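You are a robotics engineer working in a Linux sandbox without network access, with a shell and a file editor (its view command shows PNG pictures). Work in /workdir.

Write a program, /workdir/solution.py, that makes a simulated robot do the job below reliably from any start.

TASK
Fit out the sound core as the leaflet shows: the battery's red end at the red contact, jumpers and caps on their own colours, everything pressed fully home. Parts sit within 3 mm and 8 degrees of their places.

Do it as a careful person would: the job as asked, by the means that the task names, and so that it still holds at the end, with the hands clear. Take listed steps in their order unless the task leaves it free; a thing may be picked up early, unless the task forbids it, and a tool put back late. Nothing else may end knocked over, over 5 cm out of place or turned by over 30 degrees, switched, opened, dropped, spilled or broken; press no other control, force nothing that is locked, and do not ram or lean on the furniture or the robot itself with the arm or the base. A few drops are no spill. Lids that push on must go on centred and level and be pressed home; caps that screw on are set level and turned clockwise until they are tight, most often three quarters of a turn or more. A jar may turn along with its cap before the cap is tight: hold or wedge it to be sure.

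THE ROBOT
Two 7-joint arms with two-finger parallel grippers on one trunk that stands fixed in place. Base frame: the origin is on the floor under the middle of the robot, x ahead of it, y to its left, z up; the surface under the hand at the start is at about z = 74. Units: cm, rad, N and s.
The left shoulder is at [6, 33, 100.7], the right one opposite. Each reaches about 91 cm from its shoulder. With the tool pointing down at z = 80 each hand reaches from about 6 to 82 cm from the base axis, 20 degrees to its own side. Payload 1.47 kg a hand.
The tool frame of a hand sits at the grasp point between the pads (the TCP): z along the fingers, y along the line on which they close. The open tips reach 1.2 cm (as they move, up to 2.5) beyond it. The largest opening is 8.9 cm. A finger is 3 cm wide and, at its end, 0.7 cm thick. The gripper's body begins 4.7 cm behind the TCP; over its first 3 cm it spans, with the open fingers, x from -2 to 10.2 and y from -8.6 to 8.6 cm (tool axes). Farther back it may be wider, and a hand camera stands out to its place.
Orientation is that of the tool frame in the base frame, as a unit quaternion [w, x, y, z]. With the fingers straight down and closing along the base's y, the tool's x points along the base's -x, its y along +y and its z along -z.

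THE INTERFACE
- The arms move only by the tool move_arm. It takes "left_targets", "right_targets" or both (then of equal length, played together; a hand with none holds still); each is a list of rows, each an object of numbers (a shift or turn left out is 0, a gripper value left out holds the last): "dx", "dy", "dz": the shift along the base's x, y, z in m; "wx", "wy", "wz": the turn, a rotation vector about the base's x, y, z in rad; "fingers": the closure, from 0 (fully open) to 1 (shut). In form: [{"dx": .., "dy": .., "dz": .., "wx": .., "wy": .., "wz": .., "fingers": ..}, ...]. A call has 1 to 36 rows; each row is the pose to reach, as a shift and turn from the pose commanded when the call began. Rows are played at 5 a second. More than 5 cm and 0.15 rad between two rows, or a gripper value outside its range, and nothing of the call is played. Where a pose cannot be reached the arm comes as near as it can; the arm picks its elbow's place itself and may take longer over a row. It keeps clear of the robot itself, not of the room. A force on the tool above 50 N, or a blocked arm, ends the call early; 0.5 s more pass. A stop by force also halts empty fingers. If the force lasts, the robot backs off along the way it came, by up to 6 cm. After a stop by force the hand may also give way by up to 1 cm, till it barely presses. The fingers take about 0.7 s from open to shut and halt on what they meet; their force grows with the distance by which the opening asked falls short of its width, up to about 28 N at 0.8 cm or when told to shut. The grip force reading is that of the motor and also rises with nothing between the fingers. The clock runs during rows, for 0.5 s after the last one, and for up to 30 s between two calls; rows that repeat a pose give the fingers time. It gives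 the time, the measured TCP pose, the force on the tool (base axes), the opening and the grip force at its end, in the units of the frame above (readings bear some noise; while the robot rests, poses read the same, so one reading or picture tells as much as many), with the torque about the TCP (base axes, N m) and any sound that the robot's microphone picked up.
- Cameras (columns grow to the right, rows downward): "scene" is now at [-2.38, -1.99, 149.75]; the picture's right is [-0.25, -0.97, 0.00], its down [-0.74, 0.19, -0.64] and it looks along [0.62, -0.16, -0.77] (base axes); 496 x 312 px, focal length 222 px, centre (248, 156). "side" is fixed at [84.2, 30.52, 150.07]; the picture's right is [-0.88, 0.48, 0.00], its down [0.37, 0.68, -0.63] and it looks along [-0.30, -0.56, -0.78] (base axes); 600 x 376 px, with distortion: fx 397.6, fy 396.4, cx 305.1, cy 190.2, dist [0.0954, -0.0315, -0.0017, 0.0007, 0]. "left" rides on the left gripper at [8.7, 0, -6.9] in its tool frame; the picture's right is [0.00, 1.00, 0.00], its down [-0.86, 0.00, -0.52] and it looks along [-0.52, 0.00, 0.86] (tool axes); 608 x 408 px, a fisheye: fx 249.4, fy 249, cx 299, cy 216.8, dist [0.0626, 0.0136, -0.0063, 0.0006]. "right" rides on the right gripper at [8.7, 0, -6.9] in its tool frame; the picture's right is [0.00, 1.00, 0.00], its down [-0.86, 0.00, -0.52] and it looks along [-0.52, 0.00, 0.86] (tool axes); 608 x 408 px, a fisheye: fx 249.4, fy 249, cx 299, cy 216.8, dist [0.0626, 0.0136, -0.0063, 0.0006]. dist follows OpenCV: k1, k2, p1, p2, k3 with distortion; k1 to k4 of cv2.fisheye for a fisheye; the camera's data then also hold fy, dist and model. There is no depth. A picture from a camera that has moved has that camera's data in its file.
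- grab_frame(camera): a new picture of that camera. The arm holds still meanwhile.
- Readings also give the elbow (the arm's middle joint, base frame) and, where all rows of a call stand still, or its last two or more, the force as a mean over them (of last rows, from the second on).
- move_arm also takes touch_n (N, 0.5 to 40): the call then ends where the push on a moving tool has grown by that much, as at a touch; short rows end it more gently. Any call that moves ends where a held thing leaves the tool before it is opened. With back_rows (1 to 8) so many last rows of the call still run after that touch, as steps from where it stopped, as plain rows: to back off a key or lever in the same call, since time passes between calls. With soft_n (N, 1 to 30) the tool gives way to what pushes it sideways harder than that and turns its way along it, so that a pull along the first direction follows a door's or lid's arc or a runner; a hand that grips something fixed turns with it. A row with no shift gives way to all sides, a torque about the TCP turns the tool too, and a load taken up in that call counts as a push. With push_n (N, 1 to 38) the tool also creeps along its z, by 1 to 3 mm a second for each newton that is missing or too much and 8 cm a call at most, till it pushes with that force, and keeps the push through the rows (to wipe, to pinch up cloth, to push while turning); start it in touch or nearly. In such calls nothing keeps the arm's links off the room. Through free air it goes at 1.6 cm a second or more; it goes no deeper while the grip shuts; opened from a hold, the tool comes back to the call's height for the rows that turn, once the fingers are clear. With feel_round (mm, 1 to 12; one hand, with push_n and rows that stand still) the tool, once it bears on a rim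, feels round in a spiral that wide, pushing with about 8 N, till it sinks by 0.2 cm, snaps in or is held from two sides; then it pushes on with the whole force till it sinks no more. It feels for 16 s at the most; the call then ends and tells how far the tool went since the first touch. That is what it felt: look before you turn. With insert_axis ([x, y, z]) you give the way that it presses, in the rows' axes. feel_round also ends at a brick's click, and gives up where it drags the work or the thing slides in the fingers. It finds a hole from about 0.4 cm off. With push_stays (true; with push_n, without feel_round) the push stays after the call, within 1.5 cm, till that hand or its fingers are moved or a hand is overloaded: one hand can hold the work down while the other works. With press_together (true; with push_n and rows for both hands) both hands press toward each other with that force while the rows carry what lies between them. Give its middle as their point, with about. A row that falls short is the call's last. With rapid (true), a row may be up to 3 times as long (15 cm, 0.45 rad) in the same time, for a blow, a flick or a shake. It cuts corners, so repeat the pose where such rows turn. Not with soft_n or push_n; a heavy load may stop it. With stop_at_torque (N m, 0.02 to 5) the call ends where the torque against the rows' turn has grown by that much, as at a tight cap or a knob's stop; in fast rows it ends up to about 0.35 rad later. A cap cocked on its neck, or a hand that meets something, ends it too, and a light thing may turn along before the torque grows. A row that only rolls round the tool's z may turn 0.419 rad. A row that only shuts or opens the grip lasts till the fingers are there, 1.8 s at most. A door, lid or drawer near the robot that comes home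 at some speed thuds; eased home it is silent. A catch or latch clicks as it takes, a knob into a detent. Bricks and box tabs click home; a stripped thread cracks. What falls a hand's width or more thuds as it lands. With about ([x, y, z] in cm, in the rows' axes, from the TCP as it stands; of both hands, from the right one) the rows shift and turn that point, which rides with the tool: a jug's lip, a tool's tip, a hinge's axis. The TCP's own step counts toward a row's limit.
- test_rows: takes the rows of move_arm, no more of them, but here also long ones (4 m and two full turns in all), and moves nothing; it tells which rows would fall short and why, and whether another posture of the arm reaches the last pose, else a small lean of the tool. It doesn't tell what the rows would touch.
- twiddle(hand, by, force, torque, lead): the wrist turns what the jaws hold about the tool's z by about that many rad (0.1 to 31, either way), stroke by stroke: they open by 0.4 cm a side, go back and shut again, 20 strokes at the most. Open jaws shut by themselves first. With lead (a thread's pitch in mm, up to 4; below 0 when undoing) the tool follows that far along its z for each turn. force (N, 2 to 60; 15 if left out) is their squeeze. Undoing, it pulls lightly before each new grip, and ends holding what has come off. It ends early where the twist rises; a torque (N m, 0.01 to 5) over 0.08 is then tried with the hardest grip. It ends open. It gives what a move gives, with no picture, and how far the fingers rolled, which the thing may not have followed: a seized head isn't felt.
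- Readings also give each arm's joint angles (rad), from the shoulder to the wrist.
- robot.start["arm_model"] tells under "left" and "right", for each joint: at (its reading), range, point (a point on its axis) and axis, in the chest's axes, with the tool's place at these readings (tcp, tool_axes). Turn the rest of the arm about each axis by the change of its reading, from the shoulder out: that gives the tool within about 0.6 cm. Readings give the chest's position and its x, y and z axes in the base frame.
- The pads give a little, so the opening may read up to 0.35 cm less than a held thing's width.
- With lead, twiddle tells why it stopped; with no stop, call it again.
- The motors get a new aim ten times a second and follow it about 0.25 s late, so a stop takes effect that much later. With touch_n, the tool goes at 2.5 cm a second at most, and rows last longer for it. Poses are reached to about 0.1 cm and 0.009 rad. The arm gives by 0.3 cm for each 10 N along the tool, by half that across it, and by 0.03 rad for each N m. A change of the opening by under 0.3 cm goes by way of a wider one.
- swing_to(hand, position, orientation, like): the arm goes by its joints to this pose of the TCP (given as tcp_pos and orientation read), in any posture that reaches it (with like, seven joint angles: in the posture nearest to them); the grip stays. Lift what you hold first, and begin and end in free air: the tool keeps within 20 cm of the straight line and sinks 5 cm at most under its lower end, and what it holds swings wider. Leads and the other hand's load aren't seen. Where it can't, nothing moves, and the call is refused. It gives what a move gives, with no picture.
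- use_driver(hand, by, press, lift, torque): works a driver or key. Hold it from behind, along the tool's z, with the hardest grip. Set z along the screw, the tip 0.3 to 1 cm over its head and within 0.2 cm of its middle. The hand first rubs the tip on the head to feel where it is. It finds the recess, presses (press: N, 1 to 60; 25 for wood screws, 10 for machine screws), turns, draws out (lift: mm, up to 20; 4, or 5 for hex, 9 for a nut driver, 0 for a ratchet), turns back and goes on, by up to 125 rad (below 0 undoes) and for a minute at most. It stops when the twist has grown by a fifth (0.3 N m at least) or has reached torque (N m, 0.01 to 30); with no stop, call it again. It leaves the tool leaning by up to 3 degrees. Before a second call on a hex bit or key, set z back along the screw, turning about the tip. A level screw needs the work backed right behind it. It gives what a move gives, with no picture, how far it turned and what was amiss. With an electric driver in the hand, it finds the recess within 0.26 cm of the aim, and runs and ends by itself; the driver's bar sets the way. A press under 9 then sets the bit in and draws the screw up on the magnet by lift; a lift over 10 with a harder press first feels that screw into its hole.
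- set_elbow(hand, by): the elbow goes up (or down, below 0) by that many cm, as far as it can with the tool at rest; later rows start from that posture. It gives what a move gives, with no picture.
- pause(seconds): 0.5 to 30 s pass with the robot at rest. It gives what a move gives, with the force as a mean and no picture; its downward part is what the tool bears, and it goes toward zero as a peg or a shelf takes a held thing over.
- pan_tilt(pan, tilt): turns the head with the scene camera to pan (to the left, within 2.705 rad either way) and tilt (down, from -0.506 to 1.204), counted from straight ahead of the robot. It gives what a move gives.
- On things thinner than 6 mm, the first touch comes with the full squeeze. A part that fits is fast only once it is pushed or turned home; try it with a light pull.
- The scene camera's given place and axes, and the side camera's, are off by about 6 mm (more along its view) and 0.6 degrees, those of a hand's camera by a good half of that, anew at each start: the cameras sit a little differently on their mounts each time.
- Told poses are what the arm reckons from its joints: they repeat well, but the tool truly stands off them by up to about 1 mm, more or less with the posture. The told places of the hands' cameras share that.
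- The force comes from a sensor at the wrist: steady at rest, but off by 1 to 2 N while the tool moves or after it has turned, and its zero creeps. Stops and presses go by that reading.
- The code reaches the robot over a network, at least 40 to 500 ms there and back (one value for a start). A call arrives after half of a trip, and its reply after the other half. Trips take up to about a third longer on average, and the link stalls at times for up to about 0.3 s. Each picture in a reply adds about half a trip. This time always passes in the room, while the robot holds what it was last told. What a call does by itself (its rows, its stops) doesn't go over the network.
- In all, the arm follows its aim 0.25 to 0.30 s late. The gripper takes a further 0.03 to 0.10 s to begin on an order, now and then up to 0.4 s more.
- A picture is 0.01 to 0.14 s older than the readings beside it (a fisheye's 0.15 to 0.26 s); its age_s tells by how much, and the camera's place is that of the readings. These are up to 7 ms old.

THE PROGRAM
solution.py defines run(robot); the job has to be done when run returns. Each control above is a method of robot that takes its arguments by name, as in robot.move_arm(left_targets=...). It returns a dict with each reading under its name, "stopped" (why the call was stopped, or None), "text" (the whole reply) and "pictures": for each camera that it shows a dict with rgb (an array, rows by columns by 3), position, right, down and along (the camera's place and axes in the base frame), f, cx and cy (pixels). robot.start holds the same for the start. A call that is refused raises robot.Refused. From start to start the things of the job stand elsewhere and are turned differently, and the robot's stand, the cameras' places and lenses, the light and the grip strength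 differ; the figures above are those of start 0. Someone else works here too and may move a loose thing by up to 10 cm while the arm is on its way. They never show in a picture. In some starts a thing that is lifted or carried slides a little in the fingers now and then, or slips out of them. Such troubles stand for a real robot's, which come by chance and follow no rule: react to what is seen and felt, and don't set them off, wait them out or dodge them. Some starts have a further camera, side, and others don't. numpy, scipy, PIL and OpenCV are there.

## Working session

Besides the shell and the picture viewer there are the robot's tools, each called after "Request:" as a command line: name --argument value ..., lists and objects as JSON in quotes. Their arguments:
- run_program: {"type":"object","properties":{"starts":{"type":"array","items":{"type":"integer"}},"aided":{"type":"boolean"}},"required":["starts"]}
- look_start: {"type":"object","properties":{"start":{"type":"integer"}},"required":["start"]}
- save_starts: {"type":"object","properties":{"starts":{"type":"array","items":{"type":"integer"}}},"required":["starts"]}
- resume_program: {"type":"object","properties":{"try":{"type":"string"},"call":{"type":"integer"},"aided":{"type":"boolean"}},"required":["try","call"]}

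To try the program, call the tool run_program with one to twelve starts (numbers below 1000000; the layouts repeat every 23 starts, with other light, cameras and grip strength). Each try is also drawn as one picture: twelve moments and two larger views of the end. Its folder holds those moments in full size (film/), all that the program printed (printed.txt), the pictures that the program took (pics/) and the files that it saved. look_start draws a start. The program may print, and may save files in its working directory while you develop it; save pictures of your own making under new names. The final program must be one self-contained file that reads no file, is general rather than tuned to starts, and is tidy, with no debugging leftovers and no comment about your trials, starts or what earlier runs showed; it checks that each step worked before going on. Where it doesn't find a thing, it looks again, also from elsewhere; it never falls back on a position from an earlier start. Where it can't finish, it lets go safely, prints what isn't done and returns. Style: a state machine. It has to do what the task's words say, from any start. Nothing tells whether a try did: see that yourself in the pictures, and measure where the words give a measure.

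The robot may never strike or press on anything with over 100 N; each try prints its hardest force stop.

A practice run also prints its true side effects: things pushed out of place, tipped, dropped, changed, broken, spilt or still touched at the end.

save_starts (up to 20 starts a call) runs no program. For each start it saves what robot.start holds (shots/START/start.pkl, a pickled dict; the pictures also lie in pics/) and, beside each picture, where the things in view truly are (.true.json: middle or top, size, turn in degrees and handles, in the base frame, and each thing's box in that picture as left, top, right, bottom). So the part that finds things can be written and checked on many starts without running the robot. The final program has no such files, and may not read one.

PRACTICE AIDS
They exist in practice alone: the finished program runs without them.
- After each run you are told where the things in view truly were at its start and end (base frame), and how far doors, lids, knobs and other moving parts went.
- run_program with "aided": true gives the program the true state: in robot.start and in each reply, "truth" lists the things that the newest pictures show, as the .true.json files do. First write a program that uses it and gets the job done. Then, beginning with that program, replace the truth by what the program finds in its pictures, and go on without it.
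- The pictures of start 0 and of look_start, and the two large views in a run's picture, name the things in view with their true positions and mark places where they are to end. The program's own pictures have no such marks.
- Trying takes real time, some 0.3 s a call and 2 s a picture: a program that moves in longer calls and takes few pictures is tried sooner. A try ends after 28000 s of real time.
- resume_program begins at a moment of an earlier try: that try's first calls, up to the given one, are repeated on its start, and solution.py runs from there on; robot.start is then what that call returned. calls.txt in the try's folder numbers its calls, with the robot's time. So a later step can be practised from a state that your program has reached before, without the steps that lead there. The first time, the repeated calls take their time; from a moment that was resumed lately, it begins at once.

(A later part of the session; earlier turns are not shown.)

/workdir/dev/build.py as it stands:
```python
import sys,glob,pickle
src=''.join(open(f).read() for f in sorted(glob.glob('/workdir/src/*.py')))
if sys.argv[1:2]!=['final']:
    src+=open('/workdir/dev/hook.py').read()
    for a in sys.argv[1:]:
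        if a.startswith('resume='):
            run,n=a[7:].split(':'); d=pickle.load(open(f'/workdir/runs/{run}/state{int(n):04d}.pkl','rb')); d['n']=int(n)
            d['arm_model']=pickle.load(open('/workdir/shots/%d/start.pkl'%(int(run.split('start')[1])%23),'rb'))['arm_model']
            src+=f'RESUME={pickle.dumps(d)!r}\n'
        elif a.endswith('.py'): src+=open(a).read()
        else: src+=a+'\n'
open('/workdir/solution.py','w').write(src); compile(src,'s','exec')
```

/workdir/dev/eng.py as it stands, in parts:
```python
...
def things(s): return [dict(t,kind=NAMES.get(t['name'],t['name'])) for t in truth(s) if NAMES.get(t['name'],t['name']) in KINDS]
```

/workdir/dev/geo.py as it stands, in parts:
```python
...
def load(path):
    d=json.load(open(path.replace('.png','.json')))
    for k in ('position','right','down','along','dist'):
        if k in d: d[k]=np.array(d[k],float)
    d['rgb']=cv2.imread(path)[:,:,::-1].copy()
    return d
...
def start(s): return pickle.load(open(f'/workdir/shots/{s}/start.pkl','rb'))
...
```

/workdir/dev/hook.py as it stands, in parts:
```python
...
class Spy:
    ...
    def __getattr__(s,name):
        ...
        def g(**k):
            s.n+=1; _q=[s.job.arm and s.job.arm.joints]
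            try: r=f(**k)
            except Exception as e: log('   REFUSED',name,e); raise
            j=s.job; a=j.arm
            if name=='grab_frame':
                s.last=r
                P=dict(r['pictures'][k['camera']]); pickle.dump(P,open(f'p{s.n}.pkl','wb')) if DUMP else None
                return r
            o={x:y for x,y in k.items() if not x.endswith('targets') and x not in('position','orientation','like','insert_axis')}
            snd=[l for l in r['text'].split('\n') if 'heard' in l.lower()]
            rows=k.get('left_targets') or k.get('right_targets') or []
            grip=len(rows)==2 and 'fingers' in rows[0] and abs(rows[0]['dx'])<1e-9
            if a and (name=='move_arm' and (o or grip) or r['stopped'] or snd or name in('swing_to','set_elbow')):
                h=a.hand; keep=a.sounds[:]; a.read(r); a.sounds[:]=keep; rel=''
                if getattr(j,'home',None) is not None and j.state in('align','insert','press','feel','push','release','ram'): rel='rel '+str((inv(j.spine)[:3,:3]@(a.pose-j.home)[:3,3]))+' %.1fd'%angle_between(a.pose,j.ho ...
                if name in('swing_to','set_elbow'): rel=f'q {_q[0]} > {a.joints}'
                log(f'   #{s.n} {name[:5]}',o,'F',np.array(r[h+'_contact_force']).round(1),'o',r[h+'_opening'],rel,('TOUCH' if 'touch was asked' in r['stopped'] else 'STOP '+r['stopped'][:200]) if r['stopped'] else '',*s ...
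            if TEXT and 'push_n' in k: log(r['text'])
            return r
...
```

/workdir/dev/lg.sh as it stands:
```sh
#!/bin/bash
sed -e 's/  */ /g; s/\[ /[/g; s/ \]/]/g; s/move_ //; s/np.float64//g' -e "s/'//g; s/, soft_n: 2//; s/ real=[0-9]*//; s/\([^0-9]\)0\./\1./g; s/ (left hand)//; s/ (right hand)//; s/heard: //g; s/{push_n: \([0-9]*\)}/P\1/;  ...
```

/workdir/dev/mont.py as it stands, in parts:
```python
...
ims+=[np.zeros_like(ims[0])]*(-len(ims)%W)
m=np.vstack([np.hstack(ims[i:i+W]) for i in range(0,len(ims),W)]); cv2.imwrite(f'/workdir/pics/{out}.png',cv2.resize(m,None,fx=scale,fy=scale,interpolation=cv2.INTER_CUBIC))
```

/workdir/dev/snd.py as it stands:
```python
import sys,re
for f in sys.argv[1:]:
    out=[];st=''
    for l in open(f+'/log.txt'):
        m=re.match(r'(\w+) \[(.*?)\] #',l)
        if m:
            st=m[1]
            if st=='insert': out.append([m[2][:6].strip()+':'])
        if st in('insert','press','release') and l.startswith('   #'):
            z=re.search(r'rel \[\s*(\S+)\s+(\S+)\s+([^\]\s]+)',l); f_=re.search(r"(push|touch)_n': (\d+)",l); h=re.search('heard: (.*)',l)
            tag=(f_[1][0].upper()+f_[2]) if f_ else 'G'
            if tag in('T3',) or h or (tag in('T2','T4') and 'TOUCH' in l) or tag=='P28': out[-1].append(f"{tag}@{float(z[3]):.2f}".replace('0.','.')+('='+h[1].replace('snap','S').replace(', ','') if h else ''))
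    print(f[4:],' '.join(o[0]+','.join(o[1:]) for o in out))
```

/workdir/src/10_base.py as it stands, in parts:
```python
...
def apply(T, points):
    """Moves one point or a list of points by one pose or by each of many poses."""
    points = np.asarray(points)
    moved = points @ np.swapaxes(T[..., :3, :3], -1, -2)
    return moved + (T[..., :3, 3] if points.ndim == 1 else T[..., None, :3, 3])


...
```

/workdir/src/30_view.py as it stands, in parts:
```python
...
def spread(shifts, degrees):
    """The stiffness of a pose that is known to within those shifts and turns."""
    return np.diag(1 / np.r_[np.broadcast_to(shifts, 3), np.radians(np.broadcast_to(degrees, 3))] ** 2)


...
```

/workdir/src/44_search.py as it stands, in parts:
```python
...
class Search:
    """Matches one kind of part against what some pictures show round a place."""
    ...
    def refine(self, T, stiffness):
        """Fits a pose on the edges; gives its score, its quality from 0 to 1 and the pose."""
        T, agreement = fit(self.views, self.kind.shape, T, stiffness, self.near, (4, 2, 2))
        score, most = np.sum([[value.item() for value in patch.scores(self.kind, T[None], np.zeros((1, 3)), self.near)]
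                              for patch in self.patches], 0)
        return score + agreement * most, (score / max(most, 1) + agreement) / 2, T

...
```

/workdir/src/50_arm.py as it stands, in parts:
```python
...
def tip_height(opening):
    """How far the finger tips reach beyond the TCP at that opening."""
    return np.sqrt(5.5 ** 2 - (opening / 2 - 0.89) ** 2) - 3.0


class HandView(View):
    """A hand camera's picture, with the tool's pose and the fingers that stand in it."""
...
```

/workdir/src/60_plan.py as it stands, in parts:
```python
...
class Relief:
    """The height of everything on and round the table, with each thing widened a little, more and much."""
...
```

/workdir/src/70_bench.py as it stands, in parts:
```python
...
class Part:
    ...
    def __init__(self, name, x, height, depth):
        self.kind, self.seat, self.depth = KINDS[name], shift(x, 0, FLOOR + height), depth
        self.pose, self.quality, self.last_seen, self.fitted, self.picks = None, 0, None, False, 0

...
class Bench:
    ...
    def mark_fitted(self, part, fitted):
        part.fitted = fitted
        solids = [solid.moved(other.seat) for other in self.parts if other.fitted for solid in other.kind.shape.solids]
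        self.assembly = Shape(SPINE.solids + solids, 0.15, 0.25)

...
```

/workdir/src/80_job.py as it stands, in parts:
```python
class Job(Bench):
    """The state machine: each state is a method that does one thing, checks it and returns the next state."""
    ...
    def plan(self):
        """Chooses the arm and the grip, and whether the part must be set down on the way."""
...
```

```bash
cd /workdir/runs && python ../dev/snd.py 013_start* 012_start* | cut -c1-260; for s in 12 22 10 5; do echo == $s; awk '/^(plan|pick|carry|align|insert|check)/{p=($0~/cap/)} p' 013_start$s/log.txt | grep -v -E "^(plan|pick|carry)" | sed 's/STOP the .*got/T/' | ../dev/lg.sh | sed 's/STOP stopped.*got/T/' | awk '/^insert/{q=1} /^check/{q=0} q' | cut -c1-130; done
```

```text
start10 speake:T3@-.03,P28@-.10 batter:T3@.68,P13@.02=S clip:T3@.04=S clip:T3@-.01=S sound:T3@.06=S switch:T3@-.02=S red ju:T3@.05=S white:T3@.07=S cutoff:T3@.64,P9@.08=S orange:T3@.14,P11@.03=S blue c:T3@.11,P9@.02=S crysta:T3@.01,P28@-.19 light:T3@.45,P28@-.
start12 speake:T3@-.01,P28@-.08 batter:T3@.67,P13@.01=S clip:T3@-.01=S clip:T3@.01,P5@-.05=S sound:T3@.09,P5@.01=S switch:T3@-.03=S red ju:T3@.04=S white:T3@.05=S cutoff:T3@.63,P9@.13=S orange:T3@.19,P9@.05=S blue c:T3@.19,P11@.02=Spop crysta:T3@.47,P28@-.26 l
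start2 speake:T3@-.04,P28@-.15 batter:T3@.73,P13@.05=S clip:T3@.00=S clip:T3@.05=S sound:T3@.11=S switch:T3@-.02,P5@-.10=S red ju:T3@.03=S white:T3@-.04=S
start22 speake:T3@-.08,P28@-.16 batter:T3@.60,P11@.03=S clip:T3@-.02=S clip:T3@.01=S sound:T3@.02=S switch:T3@-.07=S red ju:T3@.08=S white:T3@.10=S cutoff:T3@.70,P11@.08=S orange:T3@.24,P11@.05=Spop blue c:T3@.21=S crysta:T3@.01,P28@-.19 light:T3@-.00,P28@-.22
start5 speake:T3@-.01,P28@-.09 batter:T3@.70,P13@-.01=S clip:T3@.07=S clip:T3@.05,P5@-.06=S sound:T3@.15=S switch:T3@-.02=S red ju:T3@.04=S white:T3@.12=S cutoff:T3@.54,P9@.01=S orange:T3@.26,P11@.13=S blue c:T3@.22,P11@.07=S crysta:T3@-.02,P28@-.23 light:T3@-
start7 speake:T3@-.08,P28@-.16 batter:T3@.60,P28@.13 clip:T3@1.06,P9@-.00=SS
start10 speake: batter:
start12 speake: batter: clip: clip:P15@.04=SS sound:T4@.01=S switch:T4@-.00=S red ju:T4@.01=S,P15@-.02=pop white:T4@.15=S cutoff:
start2 speake: batter:P15@-1.64=S clip:T4@.07=S clip:
start7 speake: batter: clip:P15@-.00=SS clip:T4@.08=S sound:T4@.01=S switch:T4@.08=S red ju:T4@-.00=S,P15@-.05=pop white:P22@-1.03=S cutoff: orange:P7@.36=pop,P15@.05=S blue c:P11@.11=S,P15@.06=pop
== 12
insert [orange cap] #245 t=475
 #246 T4 F [. .1 .2] o 1.48 rel [-.03 .01 1.04] .4d 
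 #247 T3 F [-.3 .1 .6] o 1.48 rel [.05 .04 .19] .3d T
 #248 P5 F [-1.4 .3 4.1] o 1.48 rel [.05 .04 .17] .1d 
 #249 P7 F [-1.1 .8 6.5] o 1.48 rel [.06 .04 .16] .2d 
 #250 P9 F [-1.6 1.3 8.1] o 1.48 rel [.02 -.02 .05] .2d snap
 #251 G F [. . -.2] o 2.09 rel [.02 -.04 .05] .2d 
insert [blue cap] #264 t=511
 #265 T4 F [-.1 .5 .] o 1.48 rel [.01 -.08 1.02] .2d 
 #266 T3 F [-.5 -.3 .6] o 1.48 rel [.04 .03 .19] .4d T
 #267 P5 F [-1.2 -.7 4.8] o 1.48 rel [.03 .03 .17] .1d 
 #268 P7 F [-1.2 .1 5.8] o 1.48 rel [.03 .03 .16] .3d 
 #269 P9 F [-1.7 . 9.5] o 1.48 rel [.04 .03 .14] .3d 
 #270 P11 F [-3.8 -2.1 11.8] o 1.48 rel [. .04 .02] .3d snap, pop
 #271 G F [-.3 -.1 -.2] o 2.09 rel [.01 .02 .07] .3d 
== 22
insert [orange cap] #260 t=498
 #261 T4 F [. .1 .3] o 1.49 rel [.04 .01 1.01] .2d 
 #262 T3 F [. .2 .3] o 1.49 rel [-.02 .02 .24] .3d T
 #263 P5 F [-.5 .2 4.5] o 1.49 rel [-.01 .04 .22] .5d 
 #264 P7 F [-1.1 .4 5.8] o 1.49 rel [-.01 .05 .21] .5d 
 #265 P9 F [-2.3 .1 8.9] o 1.49 rel [-.01 .07 .2] .5d 
 #266 P11 F [-1.3 -.2 10.] o 1.49 rel [-.05 .04 .05] .5d snap, pop
 #267 G F [. .1 -.3] o 2.09 rel [-.05 .01 .07] .5d 
insert [blue cap] #279 t=532
 #280 T4 F [-.2 . -.1] o 1.49 rel [. .04 1.03] .3d 
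 #281 T3 F [-.3 . .5] o 1.49 rel [.01 . .21] .3d T snap
 #282 G F [-.1 .1 .] o 2.09 rel [.01 . .21] .3d 
== 10
insert [orange cap] #261 t=503
 #262 T4 F [. .1 .] o 1.48 rel [-.03 -.06 .93] .2d 
 #263 T3 F [-.3 -.3 .8] o 1.48 rel [-.03 .02 .14] .5d T
 #264 P5 F [-1.9 .9 4.9] o 1.48 rel [-.01 .04 .12] .5d 
 #265 P7 F [-1.1 .4 6.7] o 1.48 rel [-.01 .03 .11] .6d 
 #266 P9 F [-2. 1.1 8.4] o 1.48 rel [. .04 .11] .6d 
 #267 P11 F [-1.3 1. 10.6] o 1.48 rel [. -.03 .03] .8d snap
 #268 G F [.1 .1 .5] o 2.09 rel [. -.04 .03] .7d 
insert [blue cap] #281 t=540
 #282 T4 F [.3 . .6] o 1.48 rel [.02 .01 .98] .1d 
 #283 T3 F [-.6 . .5] o 1.48 rel [-.02 .01 .11] .1d T
 #284 P5 F [-1. -1. 4.6] o 1.48 rel [-.04 .05 .09] .3d 
 #285 P7 F [-1.9 -.8 7.3] o 1.48 rel [-.03 .05 .08] .4d 
 #286 P9 F [-1.7 -1.4 8.9] o 1.48 rel [-.04 .01 .02] .5d snap
 #287 G F [-.1 .6 -.3] o 2.09 rel [-.04 . .03] .5d 
== 5
insert [orange cap] #263 t=531
 #264 T4 F [.2 .3 -.1] o 1.47 rel [-.03 .05 1.01] .4d 
 #265 T3 F [. . .8] o 1.47 rel [. .01 .26] .2d T
 #266 P5 F [-.7 -.3 4.9] o 1.47 rel [-.03 .03 .24] .3d 
 #267 P7 F [-1.4 -.7 6.1] o 1.47 rel [-.05 .05 .23] .3d 
 #268 P9 F [-.3 -.1 8.1] o 1.47 rel [-.05 .03 .22] .5d 
 #269 P11 F [-3.9 -.7 12.4] o 1.47 rel [-.04 .03 .13] .4d snap
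 #270 G F [-.1 .3 .2] o 2.07 rel [-.04 .01 .13] .4d 
insert [blue cap] #282 t=565
 #283 T4 F [.1 -.3 .] o 1.47 rel [.01 -.04 .99] .3d 
 #284 T3 F [-.1 -.3 .4] o 1.47 rel [-.01 .08 .22] .3d T
 #285 P5 F [-.6 -.6 4.8] o 1.47 rel [-.02 .08 .2] .4d 
 #286 P7 F [-.7 .1 6.] o 1.47 rel [-.02 .08 .19] .5d 
 #287 P9 F [-2.4 -.2 8.9] o 1.47 rel [-.02 .1 .18] .5d 
 #288 P11 F [-2.1 -.6 11.6] o 1.47 rel [-.02 .04 .07] .7d snap
 #289 G F [.1 .2 .] o 2.07 rel [-.02 .02 .08] .7d 
```

```bash
cd /workdir/runs && sed 's/STOP stopped.*got/T/' 013_start2/log.txt | ../dev/lg.sh | sed -n '116,134p;185,216p' | cut -c1-200; grep -h "hold q" 013_start*/log.txt | ../dev/lg.sh | cut -c1-100 | awk 'NR%6==0'; grep -h STOP 01[23]_start*/log.txt | sed 's/.*STOP//' | cut -c1-90 | sort | uniq -c | sort -rn | head
```

```text
 #146 G F [. . -.2] o 2.9 rel [.05 -.03 .14] .2d 
check [sound card] #146 t=326
 spine a.66 [.08 .06 -.01] [. -.1 .3]
 seated q.48 [. . .04] [-.1 .1 .1] true [-.13 -.11 .11] -90.0 0
plan [switch block] #149 t=329
 left 2.2 14/20y-49 > 30/0y-90 True
pick [switch block] #149 t=329
 #153 T5 F [-.2 . .] o 2.76 
 #154 G F [-.1 -.1 -.2] o .0 
 MISHAP the fingers did not close on the switch block
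recover [switch block] #154 t=344
 #155 G F [-.2 . .1] o 2.8 
 #156 G F [-.1 -.1 .1] o 2.8 
inspect [switch block] #156 t=347
 q [.52] [-16.2 12.92 .74] -13/-21y-60
plan [switch block] #162 t=360
 left 2.2 15/21y-49 > 30/0y-90 True
pick [switch block] #162 t=360
 #165 T5 F [.2 .1 .] o 2.83 
 #206 G F [.1 .1 -.2] o 2.2 rel [-.05 .06 -.04] .4d 
check [white jumper] #206 t=449
 spine a.68 [.06 -.09 .04] [. . .5]
 seated q.28 [. . .04] [-.2 -.1 .] true [-.02 .04 .08] 90.0 0
plan [cutoff pin] #209 t=452
 left 1.4 15/0y-16 > 15/-0y-89 True
pick [cutoff pin] #209 t=452
 #212 T5 F [.1 -.1 .2] o 1.99 
 #213 G F [. -.1 .] o .0 
 MISHAP the fingers did not close on the cutoff pin
recover [cutoff pin] #213 t=464
 #214 G F [. -.1 .2] o 1.99 
 #215 G F [.1 .2 .1] o 1.99 
inspect [cutoff pin] #215 t=467
 q [-.09]
search [cutoff pin] #221 t=482
 q [.53] missing []
plan [cutoff pin] #228 t=501
 right 1.4 60/0y40 > -30/0y75 False
pick [cutoff pin] #228 t=501
 #231 set_e {hand: right, by: 25} F [.4 1.2 -2.9] o 1.96 q [-1.87 -.87 2.52 2.03 -.19 -.7 .61] > [-2.13 -.78 2.88 2.04 .03 -.69 .2] 
 #234 T5 F [.1 .2 -.1] o 1.96 
 #235 G F [.3 .1 .5] o 1.4 
 hover q.52 [.02 .07 .] [. . .3]
carry [cutoff pin] #235 t=523
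 #238 set_e {hand: right, by: 25} F [-.5 -.6 2.2] o 1.4 q [-2.3 -1.32 2.05 .52 -2.04 -1.44 2.46] > [-2.3 -1.32 2.05 .52 -2.04 -1.44 2.46] 
 REFUSED swing_to it found no way there; nothing moved
 MISHAP the right hand did not get to its goal
recover [cutoff pin] #241 t=534
 #242 G F [-.6 -.5 2.2] o 1.96 
 #243 G F [-.8 -.5 2.2] o 1.96 
inspect [cutoff pin] #243 t=537
 #130 hold q.44 [.04 -.04 .03] true [. .02 -.03] 0
 #177 hold q.27 [.01 -.01 .01] true [.02 .15 -.13] 1
 #241 hold q.41 [.01 -.02 .01] true [-.03 .06 -.02] 1
 #299 hold q.46 [.01 .02 .01] true [.13 .14 .04] 1
 #389 hold q.44 [. .02 .] true [.14 .09 -.05] 1
 #102 hold q.49 [. .03 .] true [.15 .12 .12] 5
 #155 hold q.39 [-.01 . -.01] true [.21 .1 -.08] 1
 #204 hold q.20 [.01 .02 .01] true [.08 .15 .01] 1
 #264 hold q.28 [. -.01 .] true [. .1 -.02] 0
 #336 hold q.60 [.02 .02 .01] true [-.01 .09 .02] 1
 #92 hold q.50 [.01 -.06 .02] true [.02 -.01 .] 1
 #143 hold q.45 [. . .] true [.1 -.12 -.01] 0
 #203 hold q.14 [.01 -.06 .01] true [.01 . -.11] 0
 #144 hold q.38 [.05 . .04] true [.09 .03 .03] 1
 #194 hold q.26 [-.01 . -.01] true [-.09 -.05 -.07] 0
 #241 hold q.26 [-.01 .01 -.01] true [.04 -.04 .02] 0
 #294 hold q.51 [-.02 -.02 -.02] true [-.1 -.06 .07] 0
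 #371 hold q.46 [.01 -.02 .] true [-.05 -.01 .01] 0
 #119 hold q.38 [.01 . .01] true [-.04 .02 .1] 0
 #170 hold q.26 [. . .] true [-.02 .06 -.05] 0
 #242 hold q.25 [-.01 -.06 -.01] true [. .01 -.03] 0
 #299 hold q.43 [-.01 -.01 -.01] true [-.07 .01 .05] 0
 #374 hold q.47 [. . .] true [-.02 .02 -.04] 0
 #149 hold q.38 [.04 .01 .04] true [-.05 -.07 .08] 1
      9  stopped in row 11 (right hand): the force on the tool changed by as much as was asked; th
      7  stopped in row 8 (right hand): the force on the tool changed by as much as was asked; the
      7  stopped in row 12 (right hand): the force on the tool changed by as much as was asked; th
      5  stopped in row 9 (right hand): the force on the tool changed by as much as was asked; the
      5  stopped in row 7 (right hand): the force on the tool changed by as much as was asked; the
      5  stopped in row 14 (right hand): the force on the tool changed by as much as was asked; th
      5  stopped in row 11 (left hand): the force on the tool changed by as much as was asked; the
      4  stopped in row 19 (left hand): the force on the tool changed by as much as was asked; the
      4  row 8 (left hand): touch was asked; the commanded pose now lies on the row's line, as far
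      3  stopped in row 9 (left hand): the force on the tool changed by as much as was asked; the 
```

```bash
cd /workdir/runs && ls 013_start2/ov* | tr '\n' ' '; cat 013_start2/printed.txt | head -20; ls 013_start2 | grep -v -E "^(ov|d0|state)"; ls 013_start2/pics | tail -8
```

```text
013_start2/ov0063_hold.jpg 013_start2/ov0065_seat.jpg 013_start2/ov0081_check.jpg 013_start2/ov0090_hold.jpg 013_start2/ov0092_seat.jpg 013_start2/ov0103_check.jpg 013_start2/ov0110_hold.jpg 013_start2/ov0112_seat.jpg 013_start2/ov0118_check.jpg 013_start2/ov0126_hold.jpg 013_start2/ov0128_seat.jpg 013_start2/ov0134_check.jpg 013_start2/ov0141_hold.jpg 013_start2/ov0143_seat.jpg 013_start2/ov0149_check.jpg 013_start2/ov0162_insp.jpg 013_start2/ov0169_hold.jpg 013_start2/ov0171_seat.jpg 013_start2/ov0178_check.jpg 013_start2/ov0186_hold.jpg 013_start2/ov0188_seat.jpg 013_start2/ov0194_check.jpg 013_start2/ov0201_hold.jpg 013_start2/ov0203_seat.jpg 013_start2/ov0209_check.jpg Trying again: the fingers did not close on the switch block.
Trying again: the fingers did not close on the cutoff pin.
Trying again: the right hand did not get to its goal.
~~~~~~^^^^^^^^^^^^^^^^^^^^^^^^^^^^^^^^^^^
  File "solution.py", line 927, in play
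    return not self.read(self.robot.move_arm(**{self.hand + '_targets': rows}, **options))['stopped']
                         ~~~~~~~~~~~~~~~~~~~^^^^^^^^^^^^^^^^^^^^^^^^^^^^^^^^^^^^^^^^^^^^^
  File "solution.py", line 1470, in g
    try: r=f(**k)
           ~^^^^^
           ~~~~~~~~~~~~^^
Refused: row 1 steps farther than a row can; nothing moved

calls.txt
film
film.png
log.txt
pics
printed.txt
solution.py
262_left.json
262_left.png
264_left.json
264_left.png
267_left.json
267_left.png
272_right.json
272_right.png
```

```bash
cd /workdir/runs/013_start2 && sed -n '149,166p;209,216p' calls.txt; ls pics | grep png | tr '\n' ' '; sed 's/STOP stopped.*got/T/' log.txt | ../../dev/lg.sh | sed -n '134,138p'
```

```text
149 329.8 s grab_frame
150 335.2 s move_arm
151 340.2 s move_arm
152 340.6 s grab_frame
153 342.0 s move_arm
154 343.5 s move_arm
155 345.3 s move_arm
156 346.6 s move_arm
157 350.4 s move_arm
158 352.7 s move_arm
159 353.1 s grab_frame
160 357.2 s move_arm
161 360.5 s move_arm
162 360.9 s grab_frame
163 367.1 s move_arm
164 367.6 s grab_frame
165 371.2 s move_arm
166 372.7 s move_arm
209 452.9 s grab_frame
210 458.9 s move_arm
211 459.3 s grab_frame
212 462.4 s move_arm
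213 464.0 s move_arm
214 465.8 s move_arm
215 467.1 s move_arm
216 468.7 s move_arm
000_left.png 000_right.png 000_scene.png 000_side.png 008_left.png 013_left.png 018_left.png 020_left.png 023_left.png 025_left.png 032_right.png 037_right.png 039_right.png 042_right.png 044_right.png 047_right.png 049_right.png 052_right.png 057_right.png 060_right.png 064_left.png 066_left.png 069_left.png 071_left.png 074_left.png 080_left.png 082_left.png 102_left.png 105_left.png 113_left.png 115_left.png 128_left.png 130_left.png 136_left.png 138_left.png 145_left.png 149_right.png 154_right.png 156_right.png 163_right.png 166_right.png 171_right.png 173_right.png 180_right.png 184_left.png 191_left.png 195_left.png 197_left.png 202_left.png 205_left.png 212_left.png 215_left.png 221_left.png 223_left.png 230_left.png 232_left.png 237_left.png 239_left.png 246_left.png 248_left.png 256_left.png 259_left.png 262_left.png 264_left.png 267_left.png 272_right.png  #165 T5 F [.2 .1 .] o 2.83 
 #166 G F [-.1 .1 .1] o 2.2 
 hover q.54 [-.02 -.04 .] [. . .]
carry [switch block] #166 t=373
 #169 hold q.49 [-.02 -.02 -.01] true [.03 -.02 -.15] 1
```

```bash
cd /workdir/runs/013_start2 && cat > ../../dev/pic.py <<'E'
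import sys,glob,cv2,numpy as np
# pic.py run out call call ... : the pictures grabbed by those calls
run,out=sys.argv[1:3]; R='/workdir/runs/'+run
g=[int(l.split()[0]) for l in open(R+'/calls.txt') if 'grab_frame' in l]
p=[f for f in sorted(glob.glob(R+'/pics/*.png')) if '/000_' not in f]
ims=[cv2.imread(p[g.index(int(c))]) for c in sys.argv[3:]]
for im,c in zip(ims,sys.argv[3:]): cv2.putText(im,c,(5,20),0,.7,(0,255,255),2)
ims+=[ims[0]*0]*(len(ims)%2 if len(ims)>1 else 0)
cv2.imwrite(f'/workdir/pics/{out}.png',np.vstack([np.hstack(ims[i:i+2]) for i in range(0,len(ims),2)])); print(len(g),len(p))
E
python ../../dev/pic.py 013_start2 a 152 164 211 218; grep grab calls.txt | tail -12 | tr '\n' ' '
```

```text
62 62
194 424.0 s grab_frame 196 427.5 s grab_frame 201 439.1 s grab_frame 203 442.2 s grab_frame 209 452.9 s grab_frame 211 459.3 s grab_frame 218 473.5 s grab_frame 221 482.0 s grab_frame 224 490.7 s grab_frame 226 495.7 s grab_frame 228 501.3 s grab_frame 233 518.3 s grab_frame 
```

View /workdir/pics/a.png

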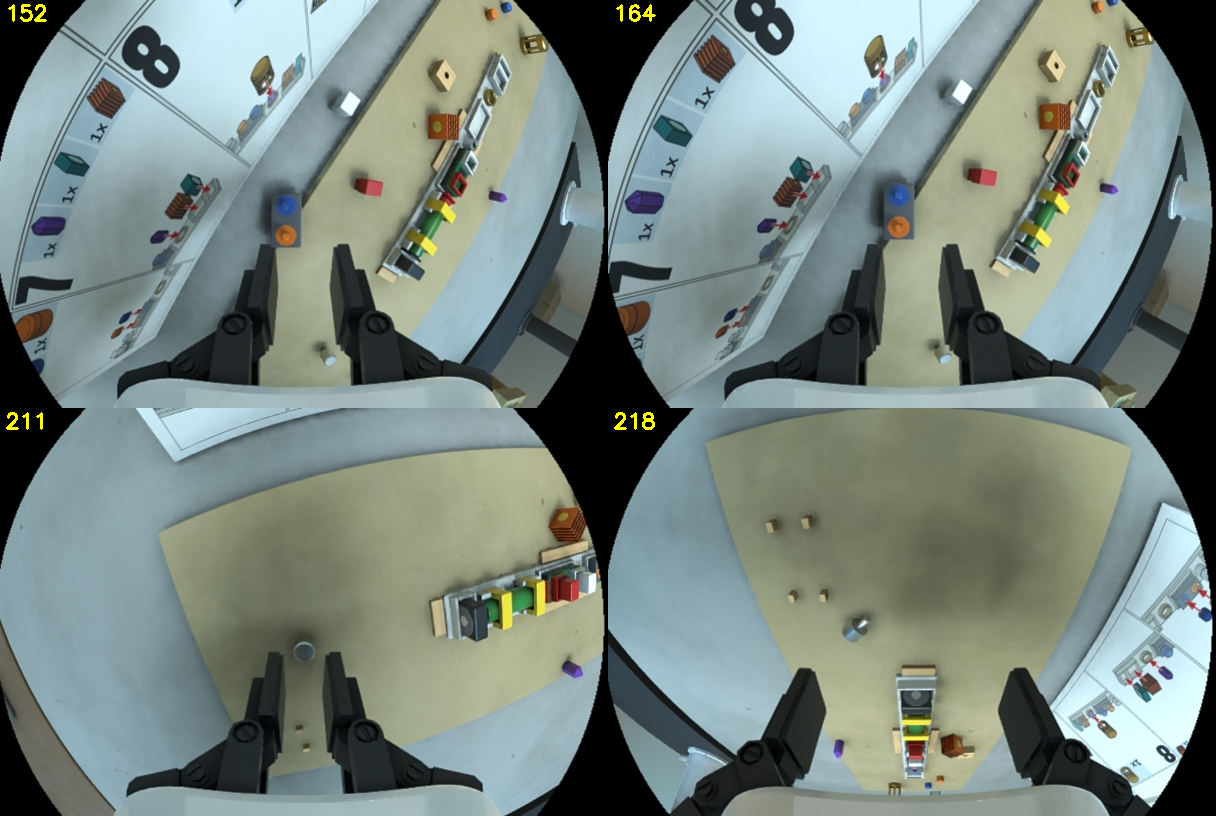

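```bash
cd /workdir/runs/013_start2 && grep -E "#(153|154|165|212|213) " log.txt | cut -c1-300; grep -n "def pick" -A26 solution.py | head -40; python - <<'E'
import json,glob
g=[int(l.split()[0]) for l in open('calls.txt') if 'grab_frame' in l]
p=[f for f in sorted(glob.glob('pics/*.json')) if '/000_' not in f and 'true' not in f]
for c in (152,164,211):
    d=json.load(open(p[g.index(c)])); print(c,{k:d[k] for k in d if k in('position','along','age_s')})
import pickle,numpy as np
d=pickle.load(open('state0209.pkl','rb')); print(np.round(d['parts'][8]['pose'],2),d['parts'][8]['quality'])
d=pickle.load(open('d0201_carry.pkl','rb')); print([ (t['name'],t['centre'],t['tilt']) for t in d['truth']])
E
```

```text
   #153 move_ {'touch_n': 5} F [-0.2  0.   0. ] o 2.76  
   #154 move_ {} F [-0.1 -0.1 -0.2] o 0.0  
recover [switch block] #154 t=344 real=571
   #165 move_ {'touch_n': 5} F [0.2 0.1 0. ] o 2.83  
   #212 move_ {'touch_n': 5} F [ 0.1 -0.1  0.2] o 1.99  
   #213 move_ {} F [ 0.  -0.1  0. ] o 0.0  
recover [cutoff pin] #213 t=464 real=752
1334:    def pick(self):
1335-        """Makes sure from above that the part still lies there, and grips it."""
1336-        part, (arm, width, take, _, _) = self.part, self.move
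1337-        part.picks += 1
1338-        if part.picks > 6:
1339-            return self.finish
1340-        grip = inv(part.pose) @ take
1341-        back = pose(at=(part.kind.shape.radius + 0.6) * unit(Z - take[2, 1] * take[:3, 1]))
1342-        self.travel(arm, back @ take, width + PLAY)
1343-        search = Search(part.kind, part.middle, 0.6, [arm.picture()], self.board, self.things(part))
1344-        _, quality, T = search.refine(part.pose, spread((0.2, 0.2, 0.01), (0.1, 0.1, 1)))
1345-        if quality < 0.7 * part.quality:
1346-            return self.inspect
1347-        part.pose, take = T, T @ grip
1348-        if not arm.follow([back @ take, take], 0.5, rest=1, touch_n=5) and np.linalg.norm((arm.pose - take)[:3, 3]) > 0.2:
1349-            raise Mishap(f'the fingers met something on their way to the {part.kind.name}')
1350-        self.held = inv(arm.pose) @ shift(*(arm.pose - take)[:3, 3] @ take[:3, 1] * take[:3, 1]) @ T
1351-        self.held[:3, :3] = inv(grip)[:3, :3]
1352-        arm.grip(0)
1353-        if not -0.5 < arm.opening - width < 0.15:
1354-            raise Mishap(f'the fingers did not close on the {part.kind.name}')
1355-        self.load, self.gripped = apply(self.held, part.kind.shape.corners), self.held
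1356-        return self.carry
1357-
1358-    def carry(self):
1359-        self.travel(self.move.arm, self.move.put)
1360-        self.see_hold()
152 {'position': [80.88, 9.44, 92.84], 'along': [-0.4308, 0.0325, -0.9019], 'age_s': 0.223}
164 {'position': [80.64, 10.41, 92.24], 'along': [-0.4351, 0.0215, -0.9001], 'age_s': 0.225}
211 {'position': [67.82, 19.04, 92.12], 'along': [-0.2658, 0.0778, -0.9609], 'age_s': 0.225}
[[ 1.000e+00  2.000e-02  0.000e+00  6.181e+01]
 [-2.000e-02  1.000e+00  0.000e+00  2.077e+01]
 [-0.000e+00 -0.000e+00  1.000e+00  7.506e+01]
 [ 0.000e+00  0.000e+00  0.000e+00  1.000e+00]] 0.5865248095558653
[('speaker', [60.7, 8.6, 77.0], 0), ('lens block', [66.5, -40.4, 75.3], 0), ('copper light module', [65.6, -4.6, 76.3], 0), ('purple crystal', [50.3, -6.3, 76.4], 0), ('crystal cage', [56.9, -30.5, 77.0], 0), ('green battery', [60.8, 3.9, 76.6], 0), ('battery clip', [60.8, 2.0, 76.8], 0), ('battery clip', [60.7, 5.8, 76.8], 0), ('sound card', [60.8, -2.7, 76.7], 0), ('red jumper', [60.8, -1.3, 78.0], 0), ('white jumper', [60.9, -4.1, 81.4], 0), ('cutoff pin', [61.8, 20.8, 76.1], 0), ('switch block', [60.9, -9.9, 76.9], 0), ('orange button cap', [66.1, -24.5, 75.7], 0), ('blue button cap', [64.1, -30.0, 75.7], 0), ('core spine', [60.8, -5.3, 76.2], 0)]
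```

```bash
cd /workdir/dev && cat > t1.py <<'E'
from eng import *
from PIL import Image
R='/workdir/runs/013_start2/'
def pic(R,c):
    g=[int(l.split()[0]) for l in open(R+'calls.txt') if 'grab_frame' in l]
    p=[f for f in sorted(glob.glob(R+'pics/*.png')) if '/000_' not in f][g.index(c)]
    d=json.load(open(p[:-3]+'json')); d['rgb']=np.array(Image.open(p).convert('RGB')); return d
for n,i,c in ((149,5,152),(209,8,211)):
    d=pickle.load(open(R+f'state{n:04d}.pkl','rb'))
    j=Job(NS(start=geo.start(2))); j.board,j.spine=d['board'],d['spine']; j.room=Relief(j.board,[])
    for p,v in zip(j.parts,d['parts']): vars(p).update({k:v[k] for k in ('pose','fitted','last_seen','quality')})
    for a,v in zip(j.arms,d['arms']): a.mount,a.camera,a.offset=v
    j.mark_fitted(j.parts[0],True); j.part=part=j.parts[i]; j.plan()
    print(part.middle,part.quality,'take',j.move.take[:3,3],'tip',apply(j.move.take,[0,0,tip_height(j.move.width)]))
    v=HandView(pic(R,c),j.move.arm,j.move.width+.6); print('tool',v.tool[:3,3])
    s=Search(part.kind,part.middle,.6,[v],j.board,j.things(part)); _,q,T=s.refine(part.pose,spread((0.2, 0.2, 0.01), (0.1, 0.1, 1))); print(q,apply(T,part.kind.shape.middle))
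print([t for t in pickle.load(open(R+'d0141_carry.pkl','rb'))['truth'] if 'switch' in t['name']])
E
OMP_NUM_THREADS=1 python t1.py
```

```text
[73.684 10.964 75.839] 0.6125613245043333 take [73.921 12.295 78.482] tip [73.618 11.292 76.216]
tool [74.513 12.967 84.503]
0.5259290092091804 [73.728 10.943 75.839]
[61.808 20.767 76.113] 0.5865248095558653 take [61.622 20.821 78.787] tip [62.242 20.642 76.375]
tool [61.502 20.851 83.215]
0.4746709677568739 [61.852 20.717 76.113]
[{'name': 'switch block', 'centre': [73.7, 11.0, 75.9], 'size': [4.0, 2.2, 2.3], 'yaw': -60.0, 'tilt': 26, 'foot_top_z': [74.0, 77.8]}]
```

```bash
cd /workdir && sed -i "s/            if TEXT and 'push_n' in k: log(r\['text'\])/            if TEXT: log(len(rows),r['text'])/; s/'TOUCH' if 'touch was asked' in r\['stopped'\]/'TOUCH' if 'touch was asked' in r['stopped'] or 'as much as was asked' in r['stopped']/" dev/hook.py && python dev/build.py resume=013_start2:149 TEXT=True "Job.carry=Job.recover=lambda s:None"
```

```text
(no output)
```

Request:
resume_program --try "013_start2" --call 148 --aided true

```text
start 2: the program ran to its end; ended at 343 s after 6 calls; force stops 0; side effects: none; picture: runs/015_start2/film.png
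truly, at the start (base frame, cm): speaker middle [57.0, 23.3, 76.4], turned 4.0 degrees; lens block middle [66.5, -40.4, 75.3], turned 82.0 degrees; copper light module middle [65.6, -4.6, 76.3], turned -141.0 degrees; purple crystal middle [50.3, -6.3, 76.4], turned 176.0 degrees; crystal cage middle [56.9, -30.5, 77.0], turned 148.0 degrees; green battery middle [50.1, 14.9, 76.0], turned 82.0 degrees; battery clip middle [45.2, 5.0, 75.1], turned 49.0 degrees; battery clip middle [67.5, 23.7, 76.2], turned -14.0 degrees; sound card middle [52.6, -23.3, 76.0], turned -178.0 degrees; red jumper middle [69.4, 5.1, 76.1], turned 117.0 degrees; white jumper middle [74.7, 0.8, 75.0], turned -176.0 degrees; cutoff pin middle [61.8, 20.8, 76.1], turned -70.0 degrees; switch block middle [73.7, 11.0, 75.9], turned -60.0 degrees; orange button cap middle [66.1, -24.5, 75.7], turned 58.0 degrees; blue button cap middle [64.1, -30.0, 75.7], turned -51.0 degrees; core spine middle [60.8, -5.2, 76.2], turned -90.0 degrees
truly, at the end (base frame, cm): speaker middle [60.7, 8.6, 77.0], turned -90.0 degrees; lens block middle [66.5, -40.4, 75.3], turned 82.0 degrees; copper light module middle [65.6, -4.6, 76.3], turned -141.0 degrees; purple crystal middle [50.3, -6.3, 76.4], turned 176.0 degrees; crystal cage middle [56.9, -30.5, 77.0], turned 148.0 degrees; green battery middle [60.8, 4.0, 76.6], turned -89.0 degrees; battery clip middle [60.8, 2.1, 76.8], turned 90.0 degrees; battery clip middle [60.7, 5.9, 76.8], turned -90.0 degrees; sound card middle [60.8, -2.6, 76.7], turned -90.0 degrees; red jumper middle [69.4, 5.1, 76.1], turned 117.0 degrees; white jumper middle [74.7, 0.8, 75.0], turned -176.0 degrees; cutoff pin middle [61.8, 20.8, 76.1], turned -70.0 degrees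; switch block middle [73.7, 11.0, 75.9], turned -60.0 degrees; orange button cap middle [66.1, -24.5, 75.7], turned 58.0 degrees; blue button cap middle [64.1, -30.0, 75.7], turned -51.0 degrees; sound core leaflet middle [87.3, 5.1, 87.3], turned -90.0 degrees
Trying again: the left hand did not get to its goal.
```

```bash
cd /workdir; cat runs/015_start2/log.txt | cut -c1-420 | grep -v -E "^(right_|chest|head|left_(orien|torque|finger))"
```

```text
/workdir/runs/015_start2 None
plan [switch block] #149 t=329 real=479
    left 2.2 14/20y-49 > 30/0y-90 True
pick [switch block] #149 t=329 real=480
16 clock: 334.2
left_tcp_pos: [29.88, 39.95, 101.95]
left_contact_force: [-0.3, 0.0, -0.2]
left_mean force: [-0.22, 0.07, -0.15]
left_opening: 8.89
left_joint angles: [-0.19, -0.82, -0.065, 2.552, -0.051, 1.408, -0.225]
left_elbow: [-11.6, 30.01, 124.51]
right joints allow a turn about the tool's z of: [4.887, -4.712]
15 clock: 338.5
left_tcp_pos: [74.03, 13.45, 84.78]
left_contact_force: [-0.3, 0.3, -0.2]
left_opening: 2.76
left_joint angles: [0.103, 1.285, 0.176, 0.403, 0.255, 1.538, -0.738]
left_elbow: [35.27, 29.1, 103.99]
left hand out of reach, approached as far as the arm can: row 12 (row 12: the arm is stretched; short by 0.9 cm and 0.017 rad)
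left joints allow a turn about the tool's z of: [2.443, -3.84]
   #152 set_e {'hand': 'left', 'by': 25} F [-0.1 -0.1 -0.3] o 2.76 q [ 0.1   1.28  0.18  0.4   0.26  1.54 -0.74] > [ 0.1   1.29  0.18  0.4   0.26  1.54 -0.74] 
0 clock: 339.8
left_tcp_pos: [74.03, 13.45, 84.8]
left_contact_force: [-0.1, -0.1, -0.3]
left_opening: 2.76
left_joint angles: [0.103, 1.286, 0.176, 0.401, 0.255, 1.538, -0.738]
left_elbow: [35.27, 29.1, 103.99]
left hand out of reach, approached as far as the arm can: row 1
4 clock: 341.1
left_tcp_pos: [74.11, 13.42, 84.67]
left_contact_force: [-0.1, 0.2, 0.0]
left_opening: 2.76
left_joint angles: [0.106, 1.326, 0.19, 0.332, 0.239, 1.562, -0.74]
left_elbow: [35.4, 28.9, 102.78]
left hand out of reach, approached as far as the arm can: row 1 (row 1: the arm is stretched; short by 0.8 cm and 0.017 rad)
left joints allow a turn about the tool's z of: [2.443, -3.84]
5 clock: 342.3
left_tcp_pos: [73.93, 13.45, 86.53]
left_contact_force: [-0.3, 0.3, -0.2]
left_opening: 2.76
left_joint angles: [0.098, 1.26, 0.199, 0.401, 0.237, 1.557, -0.726]
left_elbow: [35.22, 29.1, 104.7]
left hand out of reach, approached as far as the arm can: row 1 (row 1: the arm is stretched; short by 2.1 cm and 0.0 rad)
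left joints allow a turn about the tool's z of: [2.443, -3.84]
   REFUSED swing_to it found no way there; nothing moved
   MISHAP the left hand did not get to its goal
<lambda> [switch block] #155 t=342 real=497
END 155 real=497 cpu=1
```

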